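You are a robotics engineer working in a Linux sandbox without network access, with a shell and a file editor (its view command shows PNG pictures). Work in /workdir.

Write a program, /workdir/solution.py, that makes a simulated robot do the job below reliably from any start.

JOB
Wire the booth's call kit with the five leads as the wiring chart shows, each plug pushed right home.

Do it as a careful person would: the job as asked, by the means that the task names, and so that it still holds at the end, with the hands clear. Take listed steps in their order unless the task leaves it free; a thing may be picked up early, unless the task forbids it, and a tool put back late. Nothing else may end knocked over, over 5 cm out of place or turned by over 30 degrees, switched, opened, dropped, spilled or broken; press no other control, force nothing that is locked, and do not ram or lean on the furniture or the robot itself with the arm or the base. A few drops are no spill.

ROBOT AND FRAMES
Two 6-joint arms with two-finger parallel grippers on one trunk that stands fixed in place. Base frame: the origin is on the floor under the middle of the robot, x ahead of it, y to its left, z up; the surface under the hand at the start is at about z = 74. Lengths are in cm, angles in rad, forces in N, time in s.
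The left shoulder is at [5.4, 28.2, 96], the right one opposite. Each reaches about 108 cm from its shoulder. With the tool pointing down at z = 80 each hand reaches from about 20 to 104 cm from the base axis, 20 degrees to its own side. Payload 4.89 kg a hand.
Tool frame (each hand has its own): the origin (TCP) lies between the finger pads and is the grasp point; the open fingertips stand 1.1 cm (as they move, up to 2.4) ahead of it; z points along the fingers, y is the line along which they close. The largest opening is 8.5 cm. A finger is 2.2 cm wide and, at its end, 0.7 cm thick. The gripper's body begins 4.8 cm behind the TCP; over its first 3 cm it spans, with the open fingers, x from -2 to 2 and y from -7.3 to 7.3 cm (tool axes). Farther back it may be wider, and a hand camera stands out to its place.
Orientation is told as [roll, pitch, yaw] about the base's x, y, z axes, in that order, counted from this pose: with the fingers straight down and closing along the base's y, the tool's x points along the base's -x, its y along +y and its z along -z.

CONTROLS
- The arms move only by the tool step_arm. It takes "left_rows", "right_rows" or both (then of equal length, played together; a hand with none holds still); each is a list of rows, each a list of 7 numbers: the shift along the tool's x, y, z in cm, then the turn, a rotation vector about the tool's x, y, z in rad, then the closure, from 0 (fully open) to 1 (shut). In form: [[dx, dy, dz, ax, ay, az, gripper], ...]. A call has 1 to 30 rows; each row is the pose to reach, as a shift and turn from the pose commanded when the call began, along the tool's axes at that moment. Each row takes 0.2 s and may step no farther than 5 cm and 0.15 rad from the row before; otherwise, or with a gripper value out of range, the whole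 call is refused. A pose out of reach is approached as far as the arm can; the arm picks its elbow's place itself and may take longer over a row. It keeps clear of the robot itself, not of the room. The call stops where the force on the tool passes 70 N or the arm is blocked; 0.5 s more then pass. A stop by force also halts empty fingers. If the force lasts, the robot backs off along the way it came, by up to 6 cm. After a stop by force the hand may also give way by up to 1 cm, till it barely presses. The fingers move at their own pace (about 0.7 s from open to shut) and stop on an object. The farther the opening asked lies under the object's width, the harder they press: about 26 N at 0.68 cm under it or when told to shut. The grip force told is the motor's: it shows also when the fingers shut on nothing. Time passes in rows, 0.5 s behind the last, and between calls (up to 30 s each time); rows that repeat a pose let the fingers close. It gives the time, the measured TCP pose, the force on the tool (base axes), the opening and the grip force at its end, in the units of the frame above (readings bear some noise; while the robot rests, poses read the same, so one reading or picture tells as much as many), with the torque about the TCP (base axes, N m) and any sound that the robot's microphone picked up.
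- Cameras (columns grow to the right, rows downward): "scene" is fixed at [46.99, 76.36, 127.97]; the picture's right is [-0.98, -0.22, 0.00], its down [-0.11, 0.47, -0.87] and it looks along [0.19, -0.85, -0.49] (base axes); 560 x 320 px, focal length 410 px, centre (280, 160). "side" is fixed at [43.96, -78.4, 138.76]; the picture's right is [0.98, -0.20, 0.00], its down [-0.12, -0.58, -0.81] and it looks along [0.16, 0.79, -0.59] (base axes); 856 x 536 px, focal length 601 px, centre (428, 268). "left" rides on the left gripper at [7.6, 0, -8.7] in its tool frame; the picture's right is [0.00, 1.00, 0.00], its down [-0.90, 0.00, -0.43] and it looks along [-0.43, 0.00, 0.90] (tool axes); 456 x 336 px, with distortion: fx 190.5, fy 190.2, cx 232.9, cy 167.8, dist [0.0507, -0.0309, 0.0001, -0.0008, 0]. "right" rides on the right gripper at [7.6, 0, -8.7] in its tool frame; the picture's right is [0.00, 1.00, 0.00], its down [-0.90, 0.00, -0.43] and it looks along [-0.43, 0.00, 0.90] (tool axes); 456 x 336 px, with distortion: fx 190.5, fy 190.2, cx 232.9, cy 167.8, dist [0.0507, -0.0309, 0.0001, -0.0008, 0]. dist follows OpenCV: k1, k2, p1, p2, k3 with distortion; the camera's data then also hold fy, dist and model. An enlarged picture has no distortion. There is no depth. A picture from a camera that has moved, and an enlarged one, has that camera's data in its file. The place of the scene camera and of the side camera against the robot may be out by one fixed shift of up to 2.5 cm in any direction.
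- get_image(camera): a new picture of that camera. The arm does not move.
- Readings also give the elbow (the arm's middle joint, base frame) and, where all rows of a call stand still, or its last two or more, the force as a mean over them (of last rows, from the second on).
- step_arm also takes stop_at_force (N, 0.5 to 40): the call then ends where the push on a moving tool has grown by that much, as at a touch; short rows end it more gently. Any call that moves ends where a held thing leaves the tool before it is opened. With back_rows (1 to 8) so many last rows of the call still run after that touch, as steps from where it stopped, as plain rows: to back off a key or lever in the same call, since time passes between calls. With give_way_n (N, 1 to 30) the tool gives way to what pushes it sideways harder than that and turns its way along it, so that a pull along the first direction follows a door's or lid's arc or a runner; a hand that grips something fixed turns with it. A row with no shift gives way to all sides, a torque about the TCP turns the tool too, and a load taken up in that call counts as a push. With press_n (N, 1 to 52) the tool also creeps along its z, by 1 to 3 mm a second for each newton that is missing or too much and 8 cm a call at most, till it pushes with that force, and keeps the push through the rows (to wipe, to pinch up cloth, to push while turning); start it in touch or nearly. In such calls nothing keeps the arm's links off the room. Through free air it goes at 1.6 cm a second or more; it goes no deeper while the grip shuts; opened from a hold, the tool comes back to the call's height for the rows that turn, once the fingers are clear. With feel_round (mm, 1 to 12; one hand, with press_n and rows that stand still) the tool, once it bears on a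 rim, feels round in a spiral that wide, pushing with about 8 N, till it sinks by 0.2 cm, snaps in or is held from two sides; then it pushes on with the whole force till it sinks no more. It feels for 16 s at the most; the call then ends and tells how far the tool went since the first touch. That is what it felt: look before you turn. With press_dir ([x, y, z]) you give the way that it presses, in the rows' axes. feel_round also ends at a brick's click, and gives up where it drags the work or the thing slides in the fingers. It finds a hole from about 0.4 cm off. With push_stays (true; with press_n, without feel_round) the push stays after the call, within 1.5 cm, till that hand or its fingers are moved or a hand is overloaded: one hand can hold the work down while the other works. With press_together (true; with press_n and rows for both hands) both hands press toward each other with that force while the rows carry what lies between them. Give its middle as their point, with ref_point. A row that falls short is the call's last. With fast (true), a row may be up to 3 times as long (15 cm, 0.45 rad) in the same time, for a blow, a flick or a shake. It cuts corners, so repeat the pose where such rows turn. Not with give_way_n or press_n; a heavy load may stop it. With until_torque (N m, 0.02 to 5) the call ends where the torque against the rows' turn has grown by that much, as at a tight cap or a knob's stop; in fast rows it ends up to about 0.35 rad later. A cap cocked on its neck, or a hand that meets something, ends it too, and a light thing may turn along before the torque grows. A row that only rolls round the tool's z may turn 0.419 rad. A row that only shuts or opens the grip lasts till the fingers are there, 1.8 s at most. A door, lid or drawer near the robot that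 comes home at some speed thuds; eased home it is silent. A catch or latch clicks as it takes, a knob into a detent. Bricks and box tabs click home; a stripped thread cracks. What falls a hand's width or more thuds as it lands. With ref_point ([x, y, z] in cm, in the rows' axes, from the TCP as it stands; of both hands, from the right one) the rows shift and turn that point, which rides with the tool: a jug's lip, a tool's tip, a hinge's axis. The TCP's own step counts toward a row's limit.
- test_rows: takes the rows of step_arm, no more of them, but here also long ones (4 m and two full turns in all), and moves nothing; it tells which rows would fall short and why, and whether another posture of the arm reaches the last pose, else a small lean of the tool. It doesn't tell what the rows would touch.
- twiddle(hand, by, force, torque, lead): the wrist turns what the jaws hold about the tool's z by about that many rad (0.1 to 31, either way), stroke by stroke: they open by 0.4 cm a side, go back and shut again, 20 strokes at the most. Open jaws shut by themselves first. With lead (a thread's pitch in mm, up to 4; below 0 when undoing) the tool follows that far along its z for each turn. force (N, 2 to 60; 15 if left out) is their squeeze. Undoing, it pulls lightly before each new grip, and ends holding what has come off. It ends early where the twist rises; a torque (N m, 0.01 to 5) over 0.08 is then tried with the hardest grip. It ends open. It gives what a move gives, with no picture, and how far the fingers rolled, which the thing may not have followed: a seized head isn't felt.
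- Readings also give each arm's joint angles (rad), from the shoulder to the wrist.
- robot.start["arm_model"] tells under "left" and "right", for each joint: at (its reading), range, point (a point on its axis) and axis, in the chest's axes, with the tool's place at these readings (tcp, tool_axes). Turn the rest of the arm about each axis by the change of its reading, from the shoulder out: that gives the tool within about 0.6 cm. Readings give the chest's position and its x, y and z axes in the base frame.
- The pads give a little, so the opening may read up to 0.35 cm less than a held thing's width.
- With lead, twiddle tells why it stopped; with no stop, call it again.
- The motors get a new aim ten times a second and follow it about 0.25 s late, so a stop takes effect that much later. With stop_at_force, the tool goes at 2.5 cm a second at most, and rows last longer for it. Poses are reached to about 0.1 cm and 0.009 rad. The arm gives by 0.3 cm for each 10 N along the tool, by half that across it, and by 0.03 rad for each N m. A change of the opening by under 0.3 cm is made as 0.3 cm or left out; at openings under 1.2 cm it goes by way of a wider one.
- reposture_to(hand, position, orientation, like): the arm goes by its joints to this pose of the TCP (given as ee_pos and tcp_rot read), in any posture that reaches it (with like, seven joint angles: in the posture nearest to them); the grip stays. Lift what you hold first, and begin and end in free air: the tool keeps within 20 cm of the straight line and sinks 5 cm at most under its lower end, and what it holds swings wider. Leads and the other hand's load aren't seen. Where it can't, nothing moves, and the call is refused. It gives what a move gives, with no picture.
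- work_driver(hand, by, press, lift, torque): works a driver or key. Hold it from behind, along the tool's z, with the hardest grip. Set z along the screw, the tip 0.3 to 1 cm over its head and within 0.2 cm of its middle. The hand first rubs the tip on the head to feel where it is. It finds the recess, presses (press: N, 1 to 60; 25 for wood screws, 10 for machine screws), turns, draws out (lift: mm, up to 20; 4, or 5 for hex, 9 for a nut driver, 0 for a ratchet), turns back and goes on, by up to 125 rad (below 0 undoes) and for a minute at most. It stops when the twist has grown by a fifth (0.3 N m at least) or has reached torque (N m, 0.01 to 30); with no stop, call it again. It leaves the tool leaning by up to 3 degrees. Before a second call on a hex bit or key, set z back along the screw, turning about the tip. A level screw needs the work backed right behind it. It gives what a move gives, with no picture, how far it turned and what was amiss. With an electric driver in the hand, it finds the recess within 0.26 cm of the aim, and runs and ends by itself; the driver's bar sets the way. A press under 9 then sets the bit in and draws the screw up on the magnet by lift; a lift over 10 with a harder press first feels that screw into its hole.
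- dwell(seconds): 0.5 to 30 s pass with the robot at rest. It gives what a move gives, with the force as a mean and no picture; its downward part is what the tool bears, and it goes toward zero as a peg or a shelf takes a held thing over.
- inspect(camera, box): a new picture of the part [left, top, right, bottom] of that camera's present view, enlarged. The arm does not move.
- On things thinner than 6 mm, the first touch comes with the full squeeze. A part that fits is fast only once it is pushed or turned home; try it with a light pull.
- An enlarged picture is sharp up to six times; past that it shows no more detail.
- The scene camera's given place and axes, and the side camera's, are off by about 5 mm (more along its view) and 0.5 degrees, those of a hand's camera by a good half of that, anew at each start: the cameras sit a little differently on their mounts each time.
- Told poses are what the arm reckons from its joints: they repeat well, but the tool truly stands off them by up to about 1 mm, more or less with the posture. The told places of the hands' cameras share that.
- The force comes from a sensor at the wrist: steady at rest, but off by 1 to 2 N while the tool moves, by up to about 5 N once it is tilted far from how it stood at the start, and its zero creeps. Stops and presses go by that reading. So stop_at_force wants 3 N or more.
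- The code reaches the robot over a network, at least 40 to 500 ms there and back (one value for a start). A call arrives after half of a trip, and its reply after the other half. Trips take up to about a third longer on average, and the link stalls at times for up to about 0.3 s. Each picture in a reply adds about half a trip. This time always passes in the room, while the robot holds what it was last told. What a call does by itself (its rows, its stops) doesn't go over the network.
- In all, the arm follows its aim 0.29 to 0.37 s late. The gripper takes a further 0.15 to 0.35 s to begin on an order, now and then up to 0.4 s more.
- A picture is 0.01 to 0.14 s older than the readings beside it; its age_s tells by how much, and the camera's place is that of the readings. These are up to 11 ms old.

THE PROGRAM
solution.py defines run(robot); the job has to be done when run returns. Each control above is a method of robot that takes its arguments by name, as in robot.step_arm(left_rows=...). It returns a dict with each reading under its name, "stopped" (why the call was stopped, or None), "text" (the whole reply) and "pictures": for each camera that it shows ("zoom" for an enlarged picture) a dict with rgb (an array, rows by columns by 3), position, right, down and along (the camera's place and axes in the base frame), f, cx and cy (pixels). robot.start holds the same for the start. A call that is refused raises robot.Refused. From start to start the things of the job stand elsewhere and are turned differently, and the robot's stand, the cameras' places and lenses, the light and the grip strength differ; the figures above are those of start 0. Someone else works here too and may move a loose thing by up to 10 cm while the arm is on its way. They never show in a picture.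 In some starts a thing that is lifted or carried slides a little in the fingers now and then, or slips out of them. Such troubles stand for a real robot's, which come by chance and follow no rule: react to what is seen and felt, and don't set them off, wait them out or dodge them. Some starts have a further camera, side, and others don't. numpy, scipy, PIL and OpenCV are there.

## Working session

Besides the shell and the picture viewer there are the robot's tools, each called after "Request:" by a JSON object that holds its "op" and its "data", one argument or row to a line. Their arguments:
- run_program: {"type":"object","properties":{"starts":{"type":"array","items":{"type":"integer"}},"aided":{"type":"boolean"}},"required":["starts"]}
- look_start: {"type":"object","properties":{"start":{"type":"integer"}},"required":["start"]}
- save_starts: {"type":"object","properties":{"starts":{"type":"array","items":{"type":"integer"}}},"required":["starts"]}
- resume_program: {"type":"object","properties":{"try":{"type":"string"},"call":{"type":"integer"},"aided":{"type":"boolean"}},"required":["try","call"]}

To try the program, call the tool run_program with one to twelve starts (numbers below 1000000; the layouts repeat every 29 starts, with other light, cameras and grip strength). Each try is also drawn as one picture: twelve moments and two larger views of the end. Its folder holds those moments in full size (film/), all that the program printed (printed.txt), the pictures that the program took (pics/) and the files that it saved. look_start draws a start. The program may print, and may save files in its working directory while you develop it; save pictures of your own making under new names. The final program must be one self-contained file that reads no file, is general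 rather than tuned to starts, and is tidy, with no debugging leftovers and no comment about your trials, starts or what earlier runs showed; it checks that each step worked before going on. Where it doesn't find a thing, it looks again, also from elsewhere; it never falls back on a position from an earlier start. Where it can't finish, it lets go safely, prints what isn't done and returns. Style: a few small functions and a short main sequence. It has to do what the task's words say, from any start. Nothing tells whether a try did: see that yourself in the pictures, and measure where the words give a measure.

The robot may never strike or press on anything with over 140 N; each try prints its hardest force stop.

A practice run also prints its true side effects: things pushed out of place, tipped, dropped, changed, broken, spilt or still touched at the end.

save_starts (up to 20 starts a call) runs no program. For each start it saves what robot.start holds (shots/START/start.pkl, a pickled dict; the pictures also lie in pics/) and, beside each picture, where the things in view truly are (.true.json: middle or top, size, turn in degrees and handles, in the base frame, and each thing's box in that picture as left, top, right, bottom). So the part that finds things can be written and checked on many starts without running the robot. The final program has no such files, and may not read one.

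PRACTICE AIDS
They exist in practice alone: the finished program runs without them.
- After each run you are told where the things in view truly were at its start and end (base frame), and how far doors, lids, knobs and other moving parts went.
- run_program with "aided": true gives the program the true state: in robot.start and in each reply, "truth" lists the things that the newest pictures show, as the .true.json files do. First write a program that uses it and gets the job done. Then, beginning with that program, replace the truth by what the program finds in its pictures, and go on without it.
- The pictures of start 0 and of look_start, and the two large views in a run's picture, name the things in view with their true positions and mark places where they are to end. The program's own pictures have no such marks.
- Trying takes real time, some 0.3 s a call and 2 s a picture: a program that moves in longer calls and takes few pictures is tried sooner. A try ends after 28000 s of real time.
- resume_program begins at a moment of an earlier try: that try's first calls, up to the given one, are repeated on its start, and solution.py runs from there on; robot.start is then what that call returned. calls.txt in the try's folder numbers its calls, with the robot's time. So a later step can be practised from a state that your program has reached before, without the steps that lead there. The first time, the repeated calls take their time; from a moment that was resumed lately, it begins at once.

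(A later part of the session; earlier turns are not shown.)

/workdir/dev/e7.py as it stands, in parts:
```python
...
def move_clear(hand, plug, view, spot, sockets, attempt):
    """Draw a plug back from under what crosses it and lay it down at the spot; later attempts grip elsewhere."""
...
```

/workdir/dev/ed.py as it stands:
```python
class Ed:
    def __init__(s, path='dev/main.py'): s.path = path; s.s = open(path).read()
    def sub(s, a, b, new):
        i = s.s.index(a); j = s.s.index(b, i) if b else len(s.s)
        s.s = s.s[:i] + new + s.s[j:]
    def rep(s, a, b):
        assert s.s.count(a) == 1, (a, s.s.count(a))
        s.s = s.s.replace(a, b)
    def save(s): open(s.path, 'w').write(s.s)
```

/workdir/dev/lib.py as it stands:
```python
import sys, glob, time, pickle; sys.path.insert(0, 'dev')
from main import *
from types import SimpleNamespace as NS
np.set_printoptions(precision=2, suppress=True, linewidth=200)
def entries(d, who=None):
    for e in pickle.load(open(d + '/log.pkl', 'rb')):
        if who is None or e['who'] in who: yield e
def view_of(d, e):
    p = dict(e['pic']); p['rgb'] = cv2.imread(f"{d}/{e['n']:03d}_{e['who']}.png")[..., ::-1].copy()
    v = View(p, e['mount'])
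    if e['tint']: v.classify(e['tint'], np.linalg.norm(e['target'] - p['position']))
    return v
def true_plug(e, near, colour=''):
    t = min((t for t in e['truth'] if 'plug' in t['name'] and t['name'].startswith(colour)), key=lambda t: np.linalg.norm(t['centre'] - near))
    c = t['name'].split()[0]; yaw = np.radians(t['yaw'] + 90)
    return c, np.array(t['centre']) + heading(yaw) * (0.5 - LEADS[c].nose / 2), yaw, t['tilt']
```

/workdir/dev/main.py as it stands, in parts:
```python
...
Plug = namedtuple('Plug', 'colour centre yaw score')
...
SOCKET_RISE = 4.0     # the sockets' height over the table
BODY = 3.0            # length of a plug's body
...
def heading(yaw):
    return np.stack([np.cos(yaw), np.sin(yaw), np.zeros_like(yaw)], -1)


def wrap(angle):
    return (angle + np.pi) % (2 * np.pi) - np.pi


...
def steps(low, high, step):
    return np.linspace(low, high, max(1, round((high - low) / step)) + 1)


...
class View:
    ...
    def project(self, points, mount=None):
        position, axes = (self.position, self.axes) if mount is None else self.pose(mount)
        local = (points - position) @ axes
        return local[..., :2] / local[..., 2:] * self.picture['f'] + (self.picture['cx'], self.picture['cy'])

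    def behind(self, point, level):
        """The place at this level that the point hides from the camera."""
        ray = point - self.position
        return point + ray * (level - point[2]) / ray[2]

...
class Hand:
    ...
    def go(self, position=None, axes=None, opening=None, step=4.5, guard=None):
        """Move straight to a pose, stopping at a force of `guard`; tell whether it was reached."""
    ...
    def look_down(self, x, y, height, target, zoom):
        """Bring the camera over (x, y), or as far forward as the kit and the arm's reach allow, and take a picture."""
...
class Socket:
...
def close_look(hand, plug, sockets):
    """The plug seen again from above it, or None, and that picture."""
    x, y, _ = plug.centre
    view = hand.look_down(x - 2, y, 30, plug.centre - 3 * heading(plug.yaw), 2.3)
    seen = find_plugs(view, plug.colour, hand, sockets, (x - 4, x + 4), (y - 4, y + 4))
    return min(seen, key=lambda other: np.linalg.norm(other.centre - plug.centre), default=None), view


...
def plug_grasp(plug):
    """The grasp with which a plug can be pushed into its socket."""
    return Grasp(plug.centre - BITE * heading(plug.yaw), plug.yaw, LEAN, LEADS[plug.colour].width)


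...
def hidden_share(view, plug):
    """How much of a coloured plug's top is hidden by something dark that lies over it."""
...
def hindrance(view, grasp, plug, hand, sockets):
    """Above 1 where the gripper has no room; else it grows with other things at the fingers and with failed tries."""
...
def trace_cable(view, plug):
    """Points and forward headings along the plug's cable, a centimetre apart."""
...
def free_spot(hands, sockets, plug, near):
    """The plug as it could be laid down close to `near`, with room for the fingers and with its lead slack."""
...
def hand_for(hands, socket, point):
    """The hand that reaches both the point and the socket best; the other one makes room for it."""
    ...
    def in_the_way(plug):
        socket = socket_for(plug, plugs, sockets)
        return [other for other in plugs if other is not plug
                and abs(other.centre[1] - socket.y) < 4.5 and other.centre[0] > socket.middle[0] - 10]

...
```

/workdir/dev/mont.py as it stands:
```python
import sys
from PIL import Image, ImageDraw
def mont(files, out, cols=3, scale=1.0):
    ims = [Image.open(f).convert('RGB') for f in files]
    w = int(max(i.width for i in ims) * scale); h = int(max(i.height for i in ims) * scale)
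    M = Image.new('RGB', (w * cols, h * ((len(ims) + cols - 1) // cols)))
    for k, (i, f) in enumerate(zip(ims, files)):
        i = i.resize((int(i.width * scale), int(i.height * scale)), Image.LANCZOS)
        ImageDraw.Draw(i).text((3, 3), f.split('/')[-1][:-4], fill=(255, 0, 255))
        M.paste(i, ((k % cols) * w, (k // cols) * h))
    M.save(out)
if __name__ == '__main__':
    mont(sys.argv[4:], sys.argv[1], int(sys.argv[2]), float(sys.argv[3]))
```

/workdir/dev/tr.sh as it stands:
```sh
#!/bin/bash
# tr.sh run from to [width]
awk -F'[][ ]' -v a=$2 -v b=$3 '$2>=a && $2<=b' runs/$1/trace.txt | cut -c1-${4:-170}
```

```bash
cd /workdir; dev/tr.sh 018_start113 300 480 220 | grep -v "      \(push_home\|insert\)" | grep -v "plug_in_socket.*;0\.[89]"; R=runs/018_start113; ls $R | sed -n 70,115p | tr '\n' ' '
```

```text
[302 527s] push_home right [79.21 -7.48 80.06] lean0.20 [81.45 -7.54 78.  ] -> True
[302 527s] insert right [-2.67 -0.06  2.64] [81.45 -7.54 78.  ] 0.900 -> True
[302 527s] connect -> True
[311 538s] overview -> [green(64.08,6.24,-5;0.94) green(68.68,-6.90,-17;0.89)]
[311 538s] choose -> [green(68.68,-6.90,-17;0.89) SPEAKER: USB False]
[313 541s] close_look right green(68.68,-6.90,-17;0.89)  -> [green(68.88,-6.98,-19;0.96) #74]
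[313 541s] hindrance #74 G(68.6,-6.9,-19,l0.2,w1.7) green(68.88,-6.98,-19;0.96) right  -> 0.059
[313 541s] > connect right green(68.88,-6.98,-19;0.96) SPEAKER: USB green(69.54,-18.02,-19;0.96)
[318 555s] take right G(68.6,-6.9,-19,l0.2,w1.7) 73.999 -> True
[319 556s]       connect r [68.15, -6.8, 77.03] [0.002, -0.197, -0.325] F [-0.4, -0.2, 3.3] w 1.77 31.2 STOP
[320 563s]       connect r [73.24, -17.89, 82.71] [0.002, -0.206, -0.005] F [0.6, 1.4, 1.3] w 1.77 31.8  heard: pop
[321 563s]    truth 75 green plug [-0.08 -0.01 -0.2 ] 1.0 91 [79.7, 81.0]
[321 563s] midline right [ 74.03 -17.89  80.5 ] -> -0.050
[328 576s] push_home right [ 79.17 -17.97  80.21] lean0.20 [ 81.45 -18.02  78.  ] -> False
[338 591s] push_home right [ 79.17 -17.97  80.41] lean0.20 [ 81.45 -18.02  78.  ] -> False
[346 603s] push_home right [ 79.17 -17.97  80.01] lean0.20 [ 81.45 -18.02  78.  ] -> False
[354 616s] push_home right [ 78.77 -17.97  79.71] lean0.42 [ 81.45 -18.02  78.  ] -> False
[362 629s] push_home right [ 78.53 -17.97  79.05] lean0.64 [ 81.45 -18.02  78.  ] -> False
[370 642s] push_home right [ 79.17 -17.79  80.21] lean0.20 [ 81.45 -18.02  78.  ] -> False
[384 662s] push_home right [ 79.17 -18.15  80.21] lean0.20 [ 81.45 -18.02  78.  ] -> True
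[384 662s] insert right [-2.68 -0.05  2.8 ] [ 81.45 -18.02  78.  ] 0.900 -> True
[384 662s] connect -> True
[399 680s] plug_in_socket left HUB: SCREEN -> black(80.06,8.22,6;0.79)
[401 682s] plug_in_socket left HUB: USB -> None
[404 688s] plug_in_socket right SCREEN: VIDEO -> None
[414 702s] overview -> [green(64.85,5.94,65;0.95)]
[414 702s] choose -> [green(64.85,5.94,65;0.95) HUB: USB False]
[417 708s] close_look left green(64.85,5.94,65;0.95)  -> [green(64.87,6.00,65;0.98) #89]
[417 708s] hindrance #89 G(64.7,5.7,65,l0.2,w1.7) green(64.87,6.00,65;0.98) left  -> 0.000
[417 708s] > connect left green(64.87,6.00,65;0.98) HUB: USB green(69.54,3.66,52;0.98)
[422 719s] take left G(64.7,5.7,65,l0.2,w1.7) 73.987 -> True
[425 727s]    truth 90 green plug [-0.11  0.04 -0.01] 0.0 90 [80.0, 81.1]
[425 727s] midline left [74.16  3.76 80.51] -> 0.170
[432 740s] push_home left [79.19  3.6  80.11] lean0.20 [81.54  3.77 77.99] -> True
[432 740s] insert left [-2.76  0.17  2.72] [81.54  3.77 77.99] 0.900 -> True
[432 740s] connect -> True
[441 752s] overview -> []
[445 757s] overview -> []
[455 768s] plug_in_socket left HUB: SCREEN -> black(80.11,8.23,6;0.79)
[460 776s] plug_in_socket right SCREEN: VIDEO -> None
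[470 788s] overview -> []
[474 793s] overview -> []
[478 798s] overview -> []
[478 798s] real time 1296
069_close_look.png 070_midline.png 071_plug_in_socket.png 072_overview.png 073_overview.png 074_close_look.png 075_midline.png 076_plug_in_socket.png 077_plug_in_socket.png 078_plug_in_socket.png 079_plug_in_socket.png 080_plug_in_socket.png 081_plug_in_socket.png 082_plug_in_socket.png 083_plug_in_socket.png 084_plug_in_socket.png 085_plug_in_socket.png 086_plug_in_socket.png 087_overview.png 088_overview.png 089_close_look.png 090_midline.png 091_plug_in_socket.png 092_overview.png 093_overview.png 094_overview.png 095_overview.png 096_plug_in_socket.png 097_plug_in_socket.png 098_plug_in_socket.png 099_plug_in_socket.png 100_plug_in_socket.png 101_plug_in_socket.png 102_plug_in_socket.png 103_plug_in_socket.png 104_plug_in_socket.png 105_plug_in_socket.png 106_overview.png 107_overview.png 108_overview.png 109_overview.png 110_overview.png 111_overview.png calls.txt film film.png 
```

```bash
cd /workdir; R=runs/018_start113; python dev/mont.py v/m.png 3 1.2 $R/068_overview.png $R/069_close_look.png $R/073_overview.png $R/074_close_look.png $R/075_midline.png $R/088_overview.png $R/093_overview.png $R/107_overview.png $R/109_overview.png; ls $R | sed -n 66,70p
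```

```text
065_overview.png
066_close_look.png
067_overview.png
068_overview.png
069_close_look.png
```

View /workdir/v/m.png

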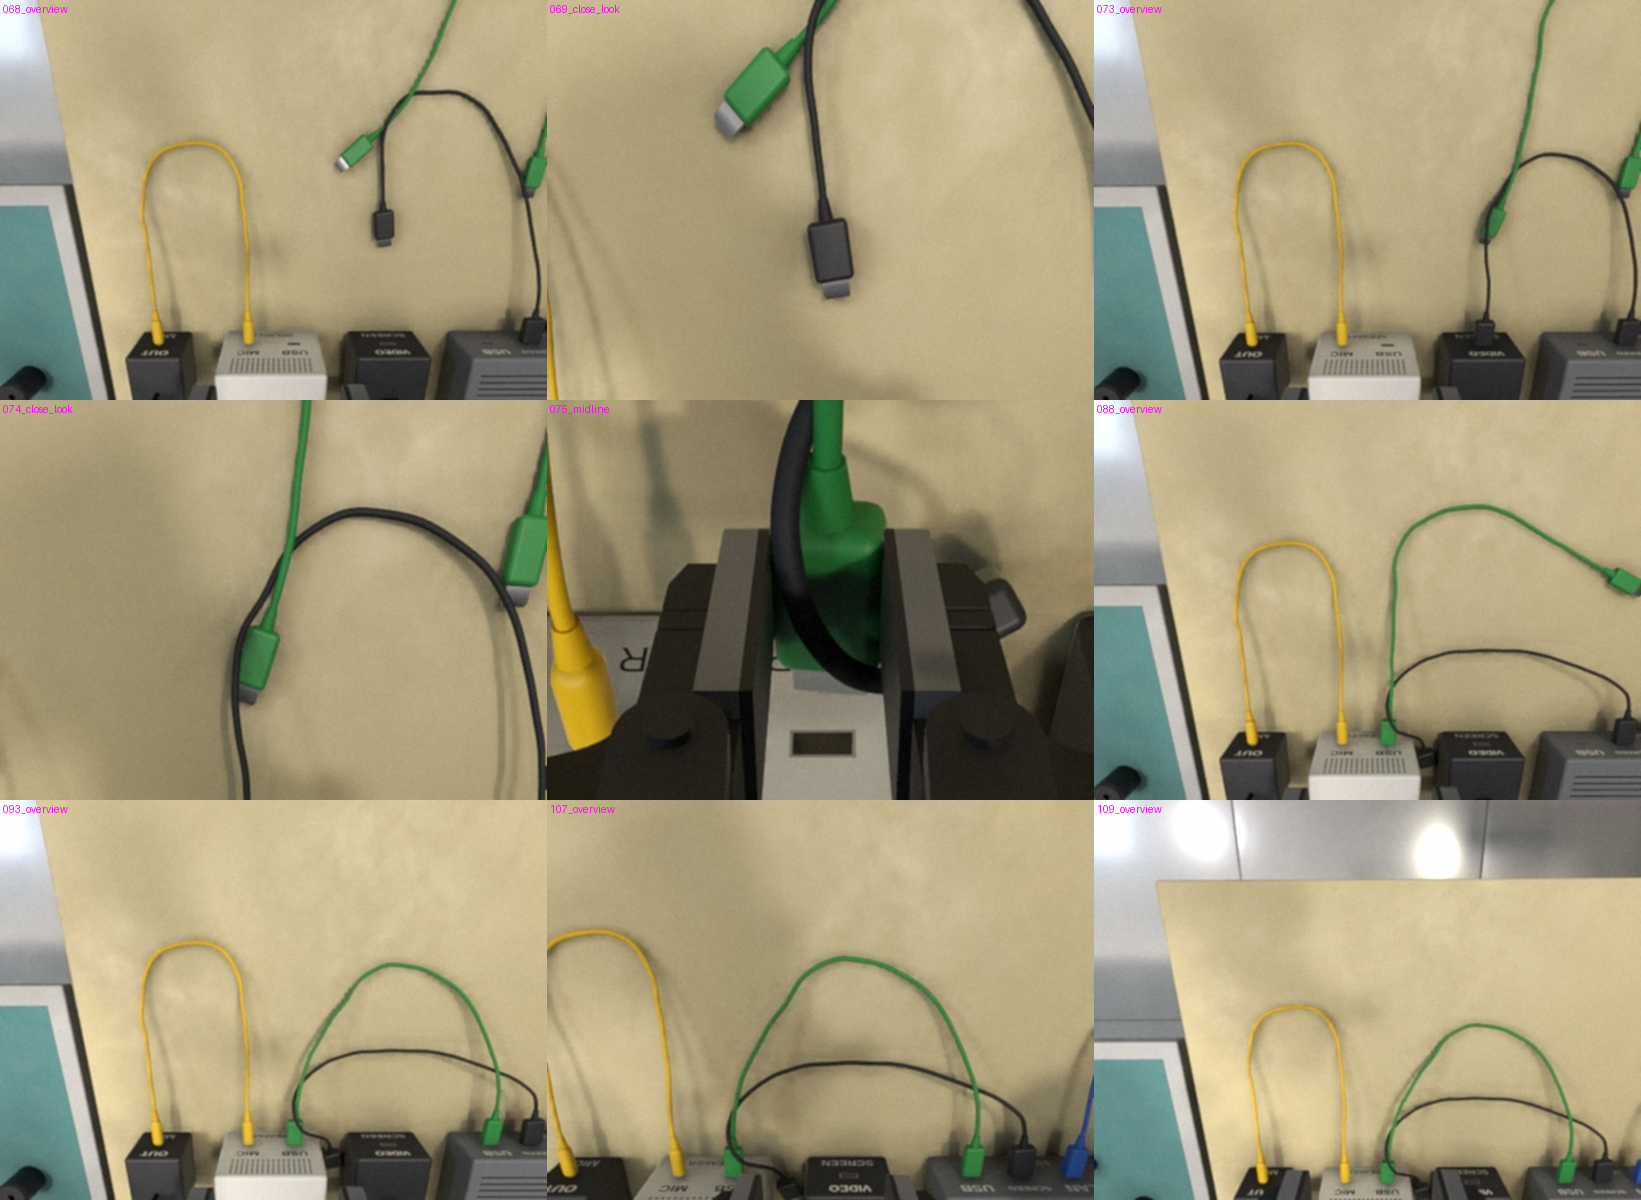

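```bash
cd /workdir; A=runs/018_start109; B=runs/018_start208; C=runs/018_start110; python dev/mont.py v/m.png 4 0.9 $A/02[5-6]_overview.png $A/054_close_look.png $A/072_close_look.png $B/026_overview.png $B/072_overview.png $B/073_close_look.png $B/085_overview.png $C/026_overview.png $C/069_overview.png $C/074_overview.png $C/081_close_look.png; dev/tr.sh 018_start208 309 320; dev/tr.sh 018_start109 301 308; grep -h "> connect\|> move_clear" $C/trace.txt | cut -c1-100 | head -12
```

```text
[309 481s] close_look right black(67.11,-6.28,-20;0.72)  -> [black(67.16,-6.55,-19;0.75) #73]
[309 481s] hindrance #73 G(66.9,-6.5,-19,l0.2,w2.1) black(67.16,-6.55,-19;0.75) right  -> 3.784
[309 481s] > move_clear right black(67.16,-6.55,-19;0.75) #73 black(54.40,-9.48,-19;0.75)  0
[313 489s]       take r [59.05, -4.01, 76.48] [0.003, -0.002, -0.255] F [-0.3, 0.5, 0.2] w 1.28 0.0 STOP
[314 490s] take right G(59.1,-4.0,-15,l0.0,w0.4) 73.980 -> True
[315 495s]       move_clear r [50.89, -1.88, 77.68] [0.003, -0.004, -0.255] F [1.3, 0.1, -0.7] w 0.32 32.0 STOP
[316 498s] > lay_down right G(46.3,-6.9,-15,l0.0,w0.4)
[317 500s]       lay_down r [49.56, -4.27, 82.27] [0.003, -0.009, -0.262] F [3.0, -0.4, -1.0] w 0.32 31.4 STOP
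[318 502s]       lay_down r [48.99, -4.01, 79.53] [-0.002, 0.004, -0.253] F [-0.1, 0.7, -0.5] w 0.32 32.0 STOP heard: pop
[318 502s] lay_down -> None
[318 502s] move_clear -> None
[301 472s] close_look right blue(76.40,-8.79,-15;0.85)  -> [blue(76.34,-8.72,-16;0.99) #72]
[301 472s] hindrance #72 G(76.1,-8.6,-16,l0.2,w1.5) blue(76.34,-8.72,-16;0.99) right  -> 3.052
[301 472s] > move_clear right blue(76.34,-8.72,-16;0.99) #72 blue(69.52,-2.90,-16;0.99)  0
[306 482s] take right G(67.1,-6.6,-11,l0.0,w0.4) 74.029 -> True
[307 483s]       move_clear r [66.5, -6.48, 76.57] [0.002, -0.004, -0.199] F [-1.1, -0.2, -0.6] w 0.32 42.8 STOP heard: pop
[307 483s] move_clear -> None
[62 65s] > connect left blue(73.49,30.46,-15;0.98) SWITCH: LAN blue(67.49,28.93,-15;0.98)
[91 108s] > connect left blue(70.63,21.25,-17;0.98) HUB: LAN blue(68.49,13.73,-17;0.98)
[117 148s] > connect left red(74.67,41.05,39;0.96) HUB: POWER red(69.49,25.32,39;0.96)
[143 194s] > connect left red(69.46,48.52,54;0.96) SUPPLY: OUT red(69.49,42.93,52;0.96)
[170 236s] > move_clear left black(78.78,11.00,-33;0.91) #47 black(69.49,12.64,-33;0.91)  0
[188 269s] > connect right yellow(61.84,-23.10,-29;0.96) MIC: OUT yellow(69.49,-28.12,-29;0.96)
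[215 313s] > connect left green(77.25,-4.87,-9;0.99) HUB: USB green(63.49,10.54,-9;0.99)
[242 357s] > connect right black(73.18,3.18,-29;0.94) SCREEN: VIDEO black(69.49,-2.59,-29;0.94)
[269 397s] > connect left black(71.84,12.93,24;0.93) HUB: SCREEN black(66.49,14.16,24;0.93)
[296 435s] > connect right green(76.12,-14.14,-21;0.98) SPEAKER: USB green(69.49,-8.09,-21;0.98)
[322 470s] > move_clear right yellow(72.19,-13.86,-44;0.98) #75 yellow(67.49,-15.12,-44;0.98)  0
[340 500s] > move_clear right yellow(70.98,-12.88,-43;0.97) #78 yellow(67.49,-14.12,-43;0.97)  1Traceback (most recent call last):
  File "/workdir/dev/mont.py", line 13, in <module>
    mont(sys.argv[4:], sys.argv[1], int(sys.argv[2]), float(sys.argv[3]))
    ~~~~^^^^^^^^^^^^^^^^^^^^^^^^^^^^^^^^^^^^^^^^^^^^^^^^^^^^^^^^^^^^^^^^^
  File "/workdir/dev/mont.py", line 4, in mont
    ims = [Image.open(f).convert('RGB') for f in files]
           ~~~~~~~~~~^^^
    fp = builtins.open(filename, "rb")
FileNotFoundError: [Errno 2] No such file or directory: 'runs/018_start109/02[5-6]_overview.png'
```

View /workdir/v/m.png

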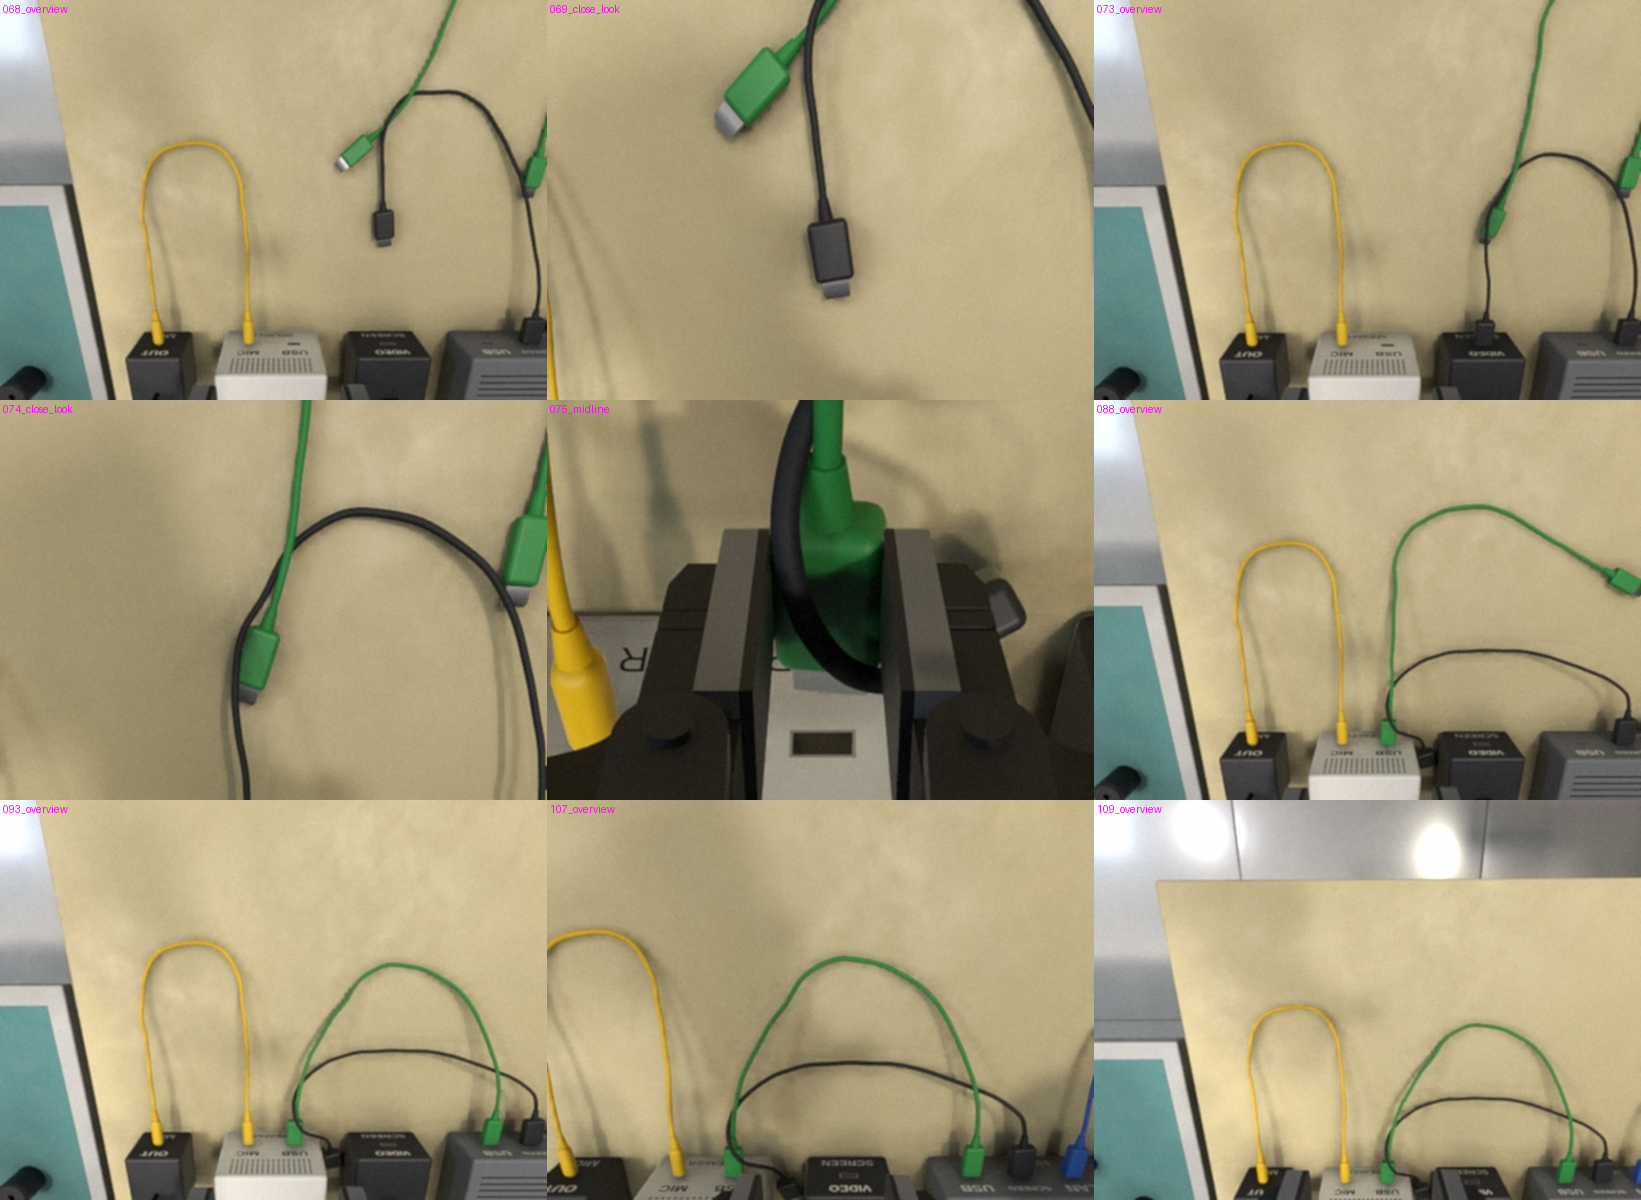

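```bash
cd /workdir; cat > dev/mn.sh <<'E'
#!/bin/bash
# mn.sh cols scale run:n,n,n ...
c=$1; s=$2; shift 2; f=()
for a in "$@"; do r=${a%%:*}; for n in $(echo ${a#*:} | tr , ' '); do f+=(runs/$r/$(printf %03d $n)_*.png); done; done
rm -f v/m.png; python dev/mont.py v/m.png $c $s "${f[@]}"
E
chmod +x dev/mn.sh; for r in 109 208 110; do ls runs/018_start$r | grep overview | head -2 | tr '\n' ' '; done; grep -h "> connect\|> move_clear" runs/018_start109/trace.txt | cut -c1-100 | head -14;  dev/mn.sh 4 0.9 018_start109:27,53,54,72 018_start208:27,72,73,85 018_start110:26,69,74,81
```

```text
027_overview.png 028_overview.png 026_overview.png 027_overview.png 025_overview.png 026_overview.png [66 70s] > connect right yellow(70.13,-45.64,1;0.96) MIC: OUT yellow(69.52,-50.08,1;0.96)
[92 114s] > connect right yellow(69.99,-36.04,16;0.95) SPEAKER: MIC yellow(69.52,-40.06,16;0.95)
[119 155s] > connect right green(67.14,-18.66,-16;0.98) HUB: USB green(69.52,-11.41,-16;0.98)
[147 203s] > connect right black(74.59,-2.46,20;0.92) SCREEN: VIDEO black(69.52,-22.54,20;0.92)
[174 255s] > connect right black(71.17,6.23,46;0.94) HUB: SCREEN black(69.52,-6.80,46;0.94)
[201 304s] > move_clear right blue(79.03,0.19,35;0.99) #54 blue(69.52,-1.53,35;0.99)  0
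[220 339s] > connect right green(64.82,-27.91,-48;0.98) SPEAKER: USB green(69.52,-33.05,-48;0.98)
[247 384s] > connect left red(65.58,22.27,23;0.95) SUPPLY: OUT red(69.52,27.03,23;0.95)
[274 427s] > connect left blue(72.26,5.12,28;0.98) SWITCH: LAN blue(69.52,19.03,28;0.98)
[301 472s] > move_clear right blue(76.34,-8.72,-16;0.99) #72 blue(69.52,-2.90,-16;0.99)  0
[340 521s] > move_clear right blue(73.92,-11.34,-55;0.88) #85 blue(69.52,-1.21,-52;0.88)  1
[359 557s] > move_clear left red(69.70,13.45,-19;0.95) #88 red(66.52,8.40,-19;0.95)  0
[377 598s] > connect left red(67.55,12.58,3;0.95) HUB: POWER red(69.52,6.40,3;0.95)
[405 643s] > connect right blue(69.35,-1.38,-53;0.99) HUB: LAN blue(65.52,-3.21,-52;0.99)
```

View /workdir/v/m.png

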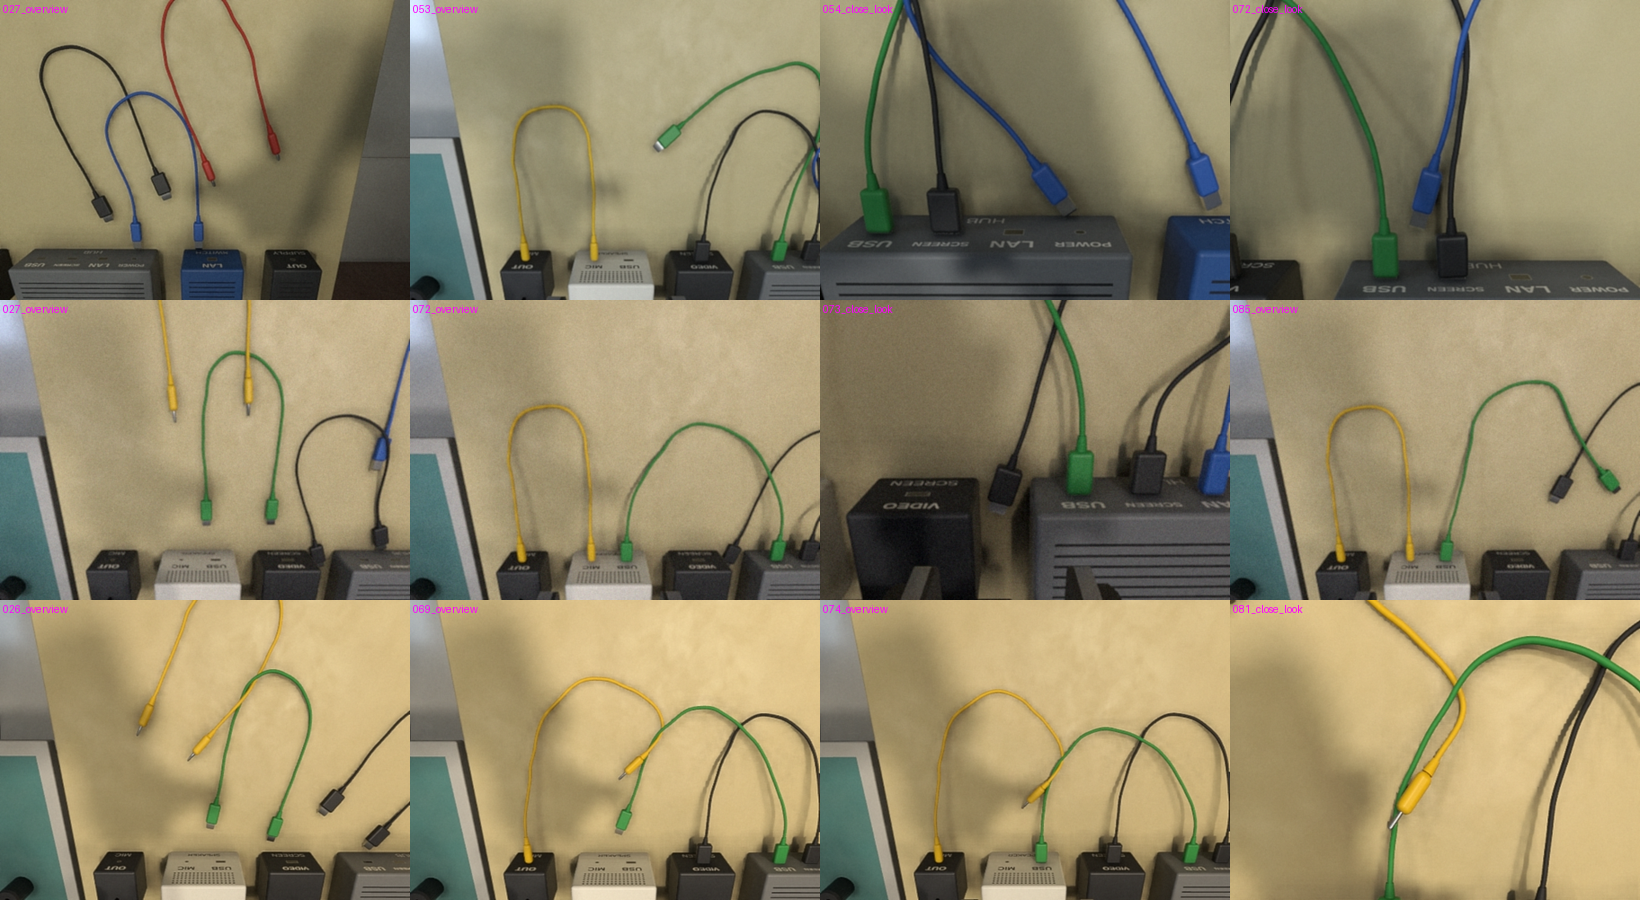

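```bash
cd /workdir; cat > dev/e8.py <<'E'
from ed import Ed
e=Ed()
e.sub("    def cost(plug):\n        hemmed","    plug = min(plugs, key=cost)",'''    def sweeps_others(plug):
        ys = [s.y for s in sockets if s.colour == plug.colour] + [p.centre[1] for p in plugs if p.colour == plug.colour]
        return any(other.colour != plug.colour and min(ys) - 3 < other.centre[1] < max(ys) + 3 for other in plugs)

    def cost(plug):
        hemmed = 0.04 < min(hindrance(hand.top_view, plug_grasp(plug), plug, hand, sockets) for hand in hands) <= 1
        return (30 * bool(in_the_way(plug)) + 25 * sweeps_others(plug) + 15 * hemmed
                + 8 * setbacks[plug.colour] - plug.centre[0])

''')
e.rep("tolerance = 0.03 + 0.06 * min(attempt, 7) * (attempt % 2)","tolerance = 0.03 * (min(attempt, 15) if attempt % 2 else 1)")
e.rep("crossed += hidden_share(view, plug)","crossed += 1.5 * hidden_share(view, plug)")
e.sub("    gripped = hand.position\n","        yaw = np.clip(turned.yaw",'''    if hand.go(hand.position - (reach + 3) * heading(grasp.yaw) + 1.5 * Z, step=0.5, guard=6) and lift(hand, 4.5 * Z):
''')
e.rep('''def let_go(hand):''','''def lift(hand, shift):
    """Raise what the hand holds; if it is caught on something, set it back and tell so."""
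    start = hand.position
    hand.go(start + shift, step=0.5, guard=6)
    if hand.stopped:
        hand.go(start, step=0.5, guard=6)
        return False
    return hand.holding


def let_go(hand):''')
e.rep('''    hand.go([min(hand.position[0], hand.face - 6), hand.position[1], staging[2]], step=0.5, guard=6)
    if hand.holding and hand.go(staging, axes, step=0.8, guard=6):
''','''    if not lift(hand, (min(hand.face - 6 - hand.position[0], 0), 0, staging[2] - hand.position[2])):
        return False
    if hand.go(staging, axes, step=0.8, guard=6):
''')
e.save()
E
python dev/e8.py; grep -c "connect [lr] .*STOP" runs/01[2-8]_*/trace.txt | grep -v ":0"; grep -h "connect [lr] .*STOP" runs/01[2-8]_*/trace.txt | cut -c1-170; grep -h -A2 "move_clear [lr] .*STOP" runs/01[23]_*/trace.txt | cut -c1-150 | head -30
```

```text
runs/015_start105/trace.txt:1
runs/018_start113/trace.txt:1
[833 1300s]       connect l [63.73, 4.28, 78.71] [0.002, -0.199, 0.426] F [-1.1, -1.0, 0.8] w 1.73 35.7 STOP
[319 556s]       connect r [68.15, -6.8, 77.03] [0.002, -0.197, -0.325] F [-0.4, -0.2, 3.3] w 1.77 31.2 STOP
[376 687s]       move_clear r [60.07, -20.84, 76.62] [-0.003, 0.004, -0.316] F [-0.4, 0.6, -0.3] w 0.0 26.8 STOP heard: pop
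[376 687s] move_clear -> None
[381 694s] plug_in_socket left SUPPLY: OUT -> red(64.91,36.01,0;0.95)
--
[277 439s]       move_clear r [61.88, -33.35, 76.87] [0.0, 0.002, 0.553] F [-1.1, -0.8, -0.4] w 0.36 4.6 STOP heard: pop
[277 439s] move_clear -> None
[282 446s] plug_in_socket left SUPPLY: OUT -> red(69.97,25.81,0;0.96)
```

```bash
cd /workdir; cat > dev/e9.py <<'E'
from ed import Ed
e=Ed()
e.rep('''def trace_cable(view, plug):
    """Points and forward headings along the plug's cable, a centimetre apart."""''','''def trace_cable(view, plug, length):
    """Points and forward headings along the plug's cable, a centimetre apart, as far as it can be seen."""''')
e.rep("    for _ in range(10):\n        fit","    for _ in range(length):\n        fit")
e.rep("list(trace_cable(view, plug))[1:]","list(trace_cable(view, plug, 10))[1:]")
e.rep('''def wire(hands''','''def pull_into_view(hands, sockets, socket, attempt):
    """Follow the lead from the empty socket's mate to where it passes out of sight, and pull that end out."""
    mate = next(s for s in sockets if s.colour == socket.colour and s is not socket)
    middle = (socket.middle + mate.middle) / 2 - (12, 0, SOCKET_RISE)
    hand = hand_for(hands, socket, middle)
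    view = hand.look_down(*middle[:2], 45, middle, 1.6)
    start = Plug(mate.colour, view.behind(mate.middle - BODY / 2 * X, hand.table + 0.5), 0.0, 0.0)
    track = list(trace_cable(view, start, 45))
    if mate.done and len(track) > 10:
        end = start._replace(centre=track[-1][0] + 0.2 * Z, yaw=wrap(track[-1][1] + np.pi))
        _, view = close_look(hand, end, sockets)
        move_clear(hand, end, view, free_spot(hands, sockets, end, middle), sockets, attempt)
        let_go(hand)


def wire(hands''')
e.rep('''            misses += 1
        if notes''','''            misses += 1
            if misses in (4, 6, 8):
                pull_into_view(hands, sockets, next(s for s in sockets if not s.done), misses // 2)
        if notes''')
e.rep("misses > 4:","misses > 9:")
e.save()
E
python dev/e9.py; python dev/mkresume.py runs/018_start113 6; dev/tr.sh 018_start113 432 446 100; cat > dev/t34.py <<'E'
from lib import *
d='runs/018_start113'
ims=[]
for e in entries(d):
    if e['n'] in (93,107,109):
        v=view_of(d,e); im=v.picture['rgb'][...,::-1].copy()
        start=Plug('black',v.behind(np.array([81.5-1.5,8.2,78]),74.5),0.0,0)
        tr=list(trace_cable(v,start,45)); print(len(tr), tr[-1] if tr else '')
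        im=cv2.resize(im,None,fx=1.2,fy=1.2)
        for p,y in tr: cv2.circle(im,tuple((1.2*v.project(p)).astype(int)),2,(0,0,255),-1)
        ims.append(im)
cv2.imwrite('v/m.png',np.hstack(ims))
E
python dev/t34.py
```

```text
[432 740s]       push_home l [79.15, 3.61, 80.11] [-0.003, -0.204, -0.005] F [-1.5, -0.1, -1.2] w 1.
[432 740s] push_home left [79.19  3.6  80.11] lean0.20 [81.54  3.77 77.99] -> True
[432 740s] insert left [-2.76  0.17  2.72] [81.54  3.77 77.99] 0.900 -> True
[432 740s] connect -> True
[437 747s] plug_in_socket left HUB: USB -> green(79.95,3.71,-0;0.96)
[441 752s] overview -> []
[445 757s] overview -> []
30 (array([ 74.71, -16.36,  74.3 ]), np.float64(2.280000000000001))
31 (array([ 75.4 , -17.36,  74.3 ]), np.float64(2.320000000000001))
29 (array([ 74.05, -15.42,  74.3 ]), np.float64(2.200000000000001))
```

View /workdir/v/m.png

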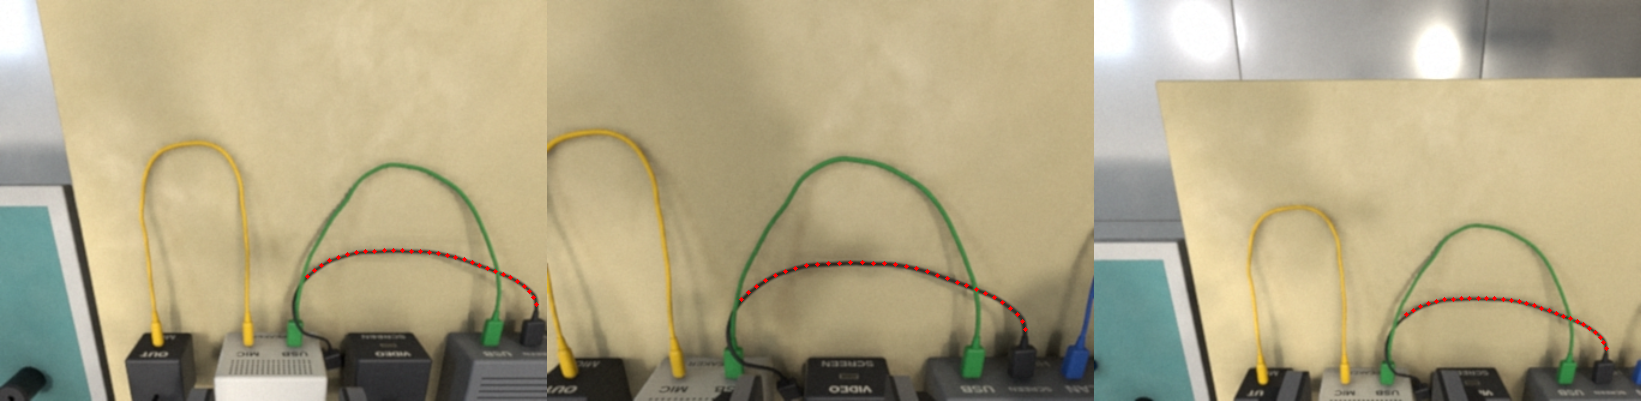

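Request:
{"op": "resume_program", "data": {
  "try": "018_start113",
  "call": 437,
  "aided": true
}}

```text
start 113: the program ran to its end; ended at 836 s after 70 calls; force stops 0; side effects: none; picture: runs/019_start113/film.png
truly, at the start (base frame, cm): blue lead middle [59.3, 17.9, 74.3]; blue plug middle [69.4, 26.0, 74.6], turned -73.0 degrees; blue plug middle [72.2, 16.9, 74.6], turned -73.0 degrees; red lead middle [60.7, 44.4, 74.3]; red plug middle [73.4, 45.2, 74.6], turned -108.0 degrees; red plug middle [70.5, 36.1, 74.6], turned -108.0 degrees; black lead middle [67.1, 0.3, 74.3]; black plug middle [77.5, 7.8, 74.6], turned -74.0 degrees; black plug middle [79.7, -1.5, 74.6], turned -77.0 degrees; green lead middle [53.7, -2.0, 74.3]; green plug middle [63.7, 6.0, 74.5], turned -73.0 degrees; green plug middle [66.4, -3.3, 74.6], turned -74.0 degrees; yellow lead middle [59.5, -28.4, 74.3]; yellow plug middle [71.6, -23.7, 74.5], turned -90.0 degrees; yellow plug middle [71.6, -33.3, 74.5], turned -90.0 degrees
truly, at the end (base frame, cm): blue lead middle [68.6, 20.7, 75.9]; blue plug middle [80.1, 29.0, 78.0], turned -90.0 degrees; blue plug middle [80.1, 12.8, 78.0], turned -90.0 degrees; red lead middle [69.5, 29.2, 76.1]; red plug middle [79.9, 41.0, 78.0], turned -90.0 degrees; red plug middle [79.9, 17.4, 78.0], turned -90.0 degrees; black lead middle [74.8, -7.5, 76.5]; black plug middle [79.9, 8.0, 78.0], turned -85.0 degrees; black plug middle [84.6, -13.3, 75.4], turned -75.0 degrees; green lead middle [69.1, -7.0, 76.0]; green plug middle [79.8, 3.6, 78.0], turned -90.0 degrees; green plug middle [79.9, -17.9, 78.0], turned -93.0 degrees; yellow lead middle [68.3, -28.2, 76.0]; yellow plug middle [80.1,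 -23.0, 78.0], turned -90.0 degrees; yellow plug middle [80.1, -33.0, 78.0], turned -90.0 degrees; tap bonnet middle [88.0, -51.0, 76.3], turned -90.0 degrees
['SCREEN: VIDEO']
```

```bash
cd /workdir; grep -v "plug_in_socket.*;0\.[89]" runs/019_start113/trace.txt | cut -c1-200; ls runs/019_start113 | tr '\n' ' '
```

```text
[6 753s] overview -> []
[10 758s] overview -> []
[20 769s] plug_in_socket left HUB: SCREEN -> black(80.08,8.22,6;0.79)
[25 775s] plug_in_socket right SCREEN: VIDEO -> None
[35 787s] overview -> []
[39 793s] overview -> []
[45 802s] overview -> []
[49 808s] overview -> []
[56 818s] overview -> []
[60 824s] overview -> []
[66 831s] overview -> []
[70 836s] overview -> []
[70 836s] real time 105
000_overview.png 001_overview.png 002_overview.png 003_overview.png 004_plug_in_socket.png 005_plug_in_socket.png 006_plug_in_socket.png 007_plug_in_socket.png 008_plug_in_socket.png 009_plug_in_socket.png 010_plug_in_socket.png 011_plug_in_socket.png 012_plug_in_socket.png 013_plug_in_socket.png 014_overview.png 015_overview.png 016_overview.png 017_overview.png 018_pull_into_view.png 019_overview.png 020_overview.png 021_overview.png 022_overview.png 023_pull_into_view.png 024_overview.png 025_overview.png 026_overview.png 027_overview.png 028_pull_into_view.png 029_overview.png 030_overview.png 031_overview.png 032_overview.png calls.txt film film.png log.pkl pics printed.txt solution.py trace.txt 
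```

```bash
cd /workdir; cat > dev/t34.py <<'E'
from lib import *
d='runs/019_start113'
ims=[]
for e in entries(d):
    if e['n'] in (18,23):
        v=view_of(d,e); im=v.picture['rgb'][...,::-1].copy()
        start=Plug('black',v.behind(np.array([81.5-1.5,8.2,78]),74.5),0.0,0)
        tr=list(trace_cable(v,start,45)); print(len(tr), tr[-1] if tr else '', v.position)
        im=cv2.resize(im,None,fx=1.6,fy=1.6)
        for p,y in tr+[(start.centre,0)]: cv2.circle(im,tuple((1.6*v.project(p)).astype(int)),2,(0,0,255),-1)
        ims.append(im if e['n']==18 else cv2.resize(np.dstack([v.maps['black']*255]*3).astype(np.uint8),None,fx=1.6,fy=1.6))
cv2.imwrite('v/m.png',np.hstack(ims))
E
python dev/t34.py
```

```text
30 (array([ 75.32, -18.  ,  74.3 ]), np.float64(2.280000000000001)) [ 67.34   0.47 119.34]
30 (array([ 75.32, -18.03,  74.3 ]), np.float64(2.240000000000001)) [ 67.32   0.4  119.4 ]
```

View /workdir/v/m.png

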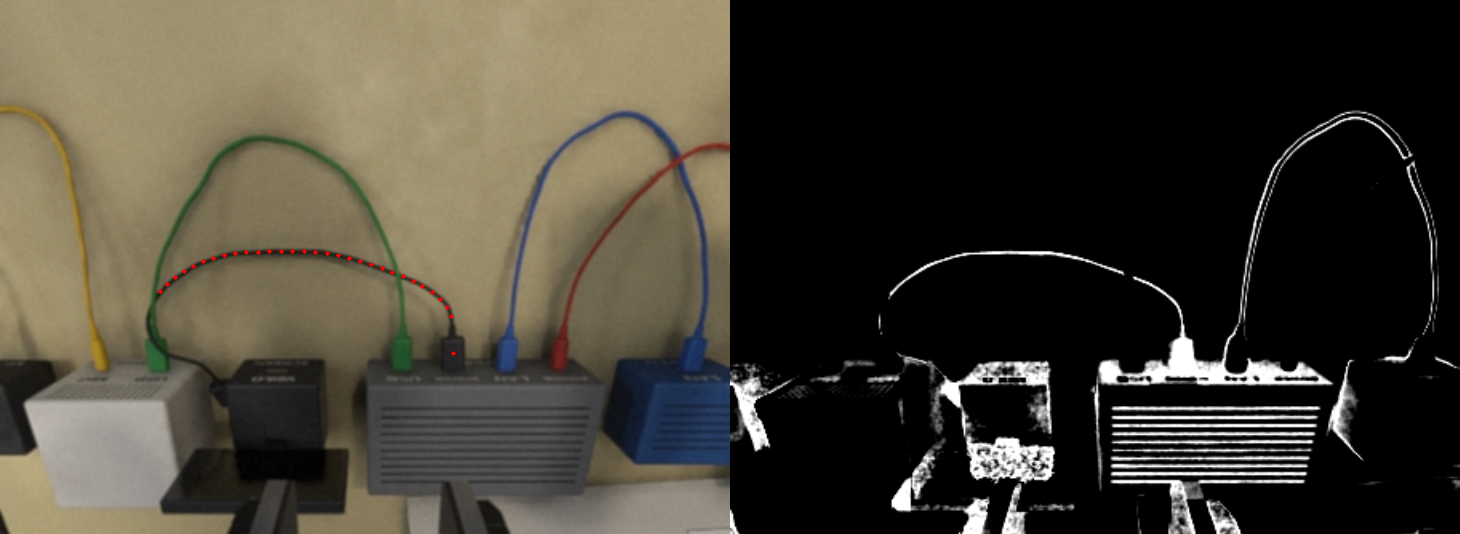

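```bash
cd /workdir; grep "^_ST" solution.py | cut -c1-900; cat > dev/t35.py <<'E'
from lib import *
d='runs/019_start113'
for e in entries(d):
    if e['n'] in (18,):
        v=view_of(d,e)
        for dy in (-.2,-.1,-.05,0,.05,.1,.2):
          print(dy,[len(list(trace_cable(v,Plug('black',v.behind(np.array([80+dx,8.2+dy,78]),74.5),0.0,0),45))) for dx in (-.1,0,.1)])
E
python dev/t35.py; sed -n '/^def pull_into_view/,/^def put_away/p' solution.py
```

```text
_ST={'left': {'mount': [-0.11713958053924489, 0.1728932675599934, -0.11239285947790605, -0.0009234543142435977, -0.002742551018924007, -0.0011854512023259417], 'tint': [0.0839417427778244, -0.23316781222820282], 'face': 81.5360332218638, 'table': 73.98718136196345, 'ys': [29.18, 29.16, 29.17, 29.15, 29.14, 29.17, 29.14]}, 'right': {'mount': [-0.061020952883520045, 0.02216338535049168, -0.3789863018062322, 0.00047331353001520046, -0.003171308299101368, 0.0012458160703523592], 'tint': [0.08139529824256897, -0.2471618801355362], 'face': 81.45013463583373, 'table': 73.99904566047292, 'ys': [28.95, 28.96, 28.96, 28.98, 28.95, 28.97]}}
-0.2 [30, 30, 30]
-0.1 [30, 30, 30]
-0.05 [30, 30, 30]
0 [30, 30, 30]
0.05 [0, 0, 30]
0.1 [0, 0, 0]
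0.2 [0, 0, 0]
def pull_into_view(hands, sockets, socket, attempt):
    """Follow the lead from the empty socket's mate to where it passes out of sight, and pull that end out."""
    mate = next(s for s in sockets if s.colour == socket.colour and s is not socket)
    middle = (socket.middle + mate.middle) / 2 - (12, 0, SOCKET_RISE)
    hand = hand_for(hands, socket, middle)
    view = hand.look_down(*middle[:2], 45, middle, 1.6)
    start = Plug(mate.colour, view.behind(mate.middle - BODY / 2 * X, hand.table + 0.5), 0.0, 0.0)
    track = list(trace_cable(view, start, 45))
    if mate.done and len(track) > 10:
        end = start._replace(centre=track[-1][0] + 0.2 * Z, yaw=wrap(track[-1][1] + np.pi))
        _, view = close_look(hand, end, sockets)
        move_clear(hand, end, view, free_spot(hands, sockets, end, middle), sockets, attempt)
        let_go(hand)


def wire(hands, sockets, notes):
    """Deal with one loose plug after another; look at all sockets after a pop, when in doubt and at the end."""
    setbacks, mirages, misses = Counter(), [], 0
    for _ in range(ROUNDS):
        plugs = overview(hands, sockets, misses, mirages)
        if plugs:
            plug, socket, blocking = choose(hands, sockets, plugs, setbacks)
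            if work_on(hands, sockets, plug, socket, blocking, setbacks[plug.colour]):
                mirages, misses = [], 0
            else:
                mirages.append(plug)
            setbacks[plug.colour] += 1
            if socket.done:
                setbacks[plug.colour] = 0
                notes.grasps.clear()
        else:
            misses += 1
            if misses in (4, 6, 8):
                pull_into_view(hands, sockets, next(s for s in sockets if not s.done), misses // 2)
        if notes.sounds.pop('pop', 0) or misses == 2 or all(s.done for s in sockets):
            check_sockets(hands, sockets)
        if all(s.done for s in sockets) or misses > 9:
            return


def put_away(hand):
```

```bash
cd /workdir; cat > dev/e10.py <<'E'
from ed import Ed
e=Ed()
e.rep('''    start = Plug(mate.colour, view.behind(mate.middle - BODY / 2 * X, hand.table + 0.5), 0.0, 0.0)
    track = list(trace_cable(view, start, 45))
    if mate.done and len(track) > 10:
        end = start._replace(centre=track[-1][0] + 0.2 * Z, yaw=wrap(track[-1][1] + np.pi))
''','''    start = view.behind(mate.middle - BODY / 2 * X, hand.table + 0.5)
    track = max((list(trace_cable(view, Plug(mate.colour, start, yaw, 0), 45)) for yaw in steps(-0.2, 0.2, 0.1)), key=len)
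    if mate.done and len(track) > 10:
        end = Plug(mate.colour, track[-1][0] + 0.2 * Z, wrap(track[-1][1] + np.pi), 0)
''')
e.save()
E
python dev/e10.py; python dev/mkresume.py runs/018_start113 6
```

```text
(no output)
```

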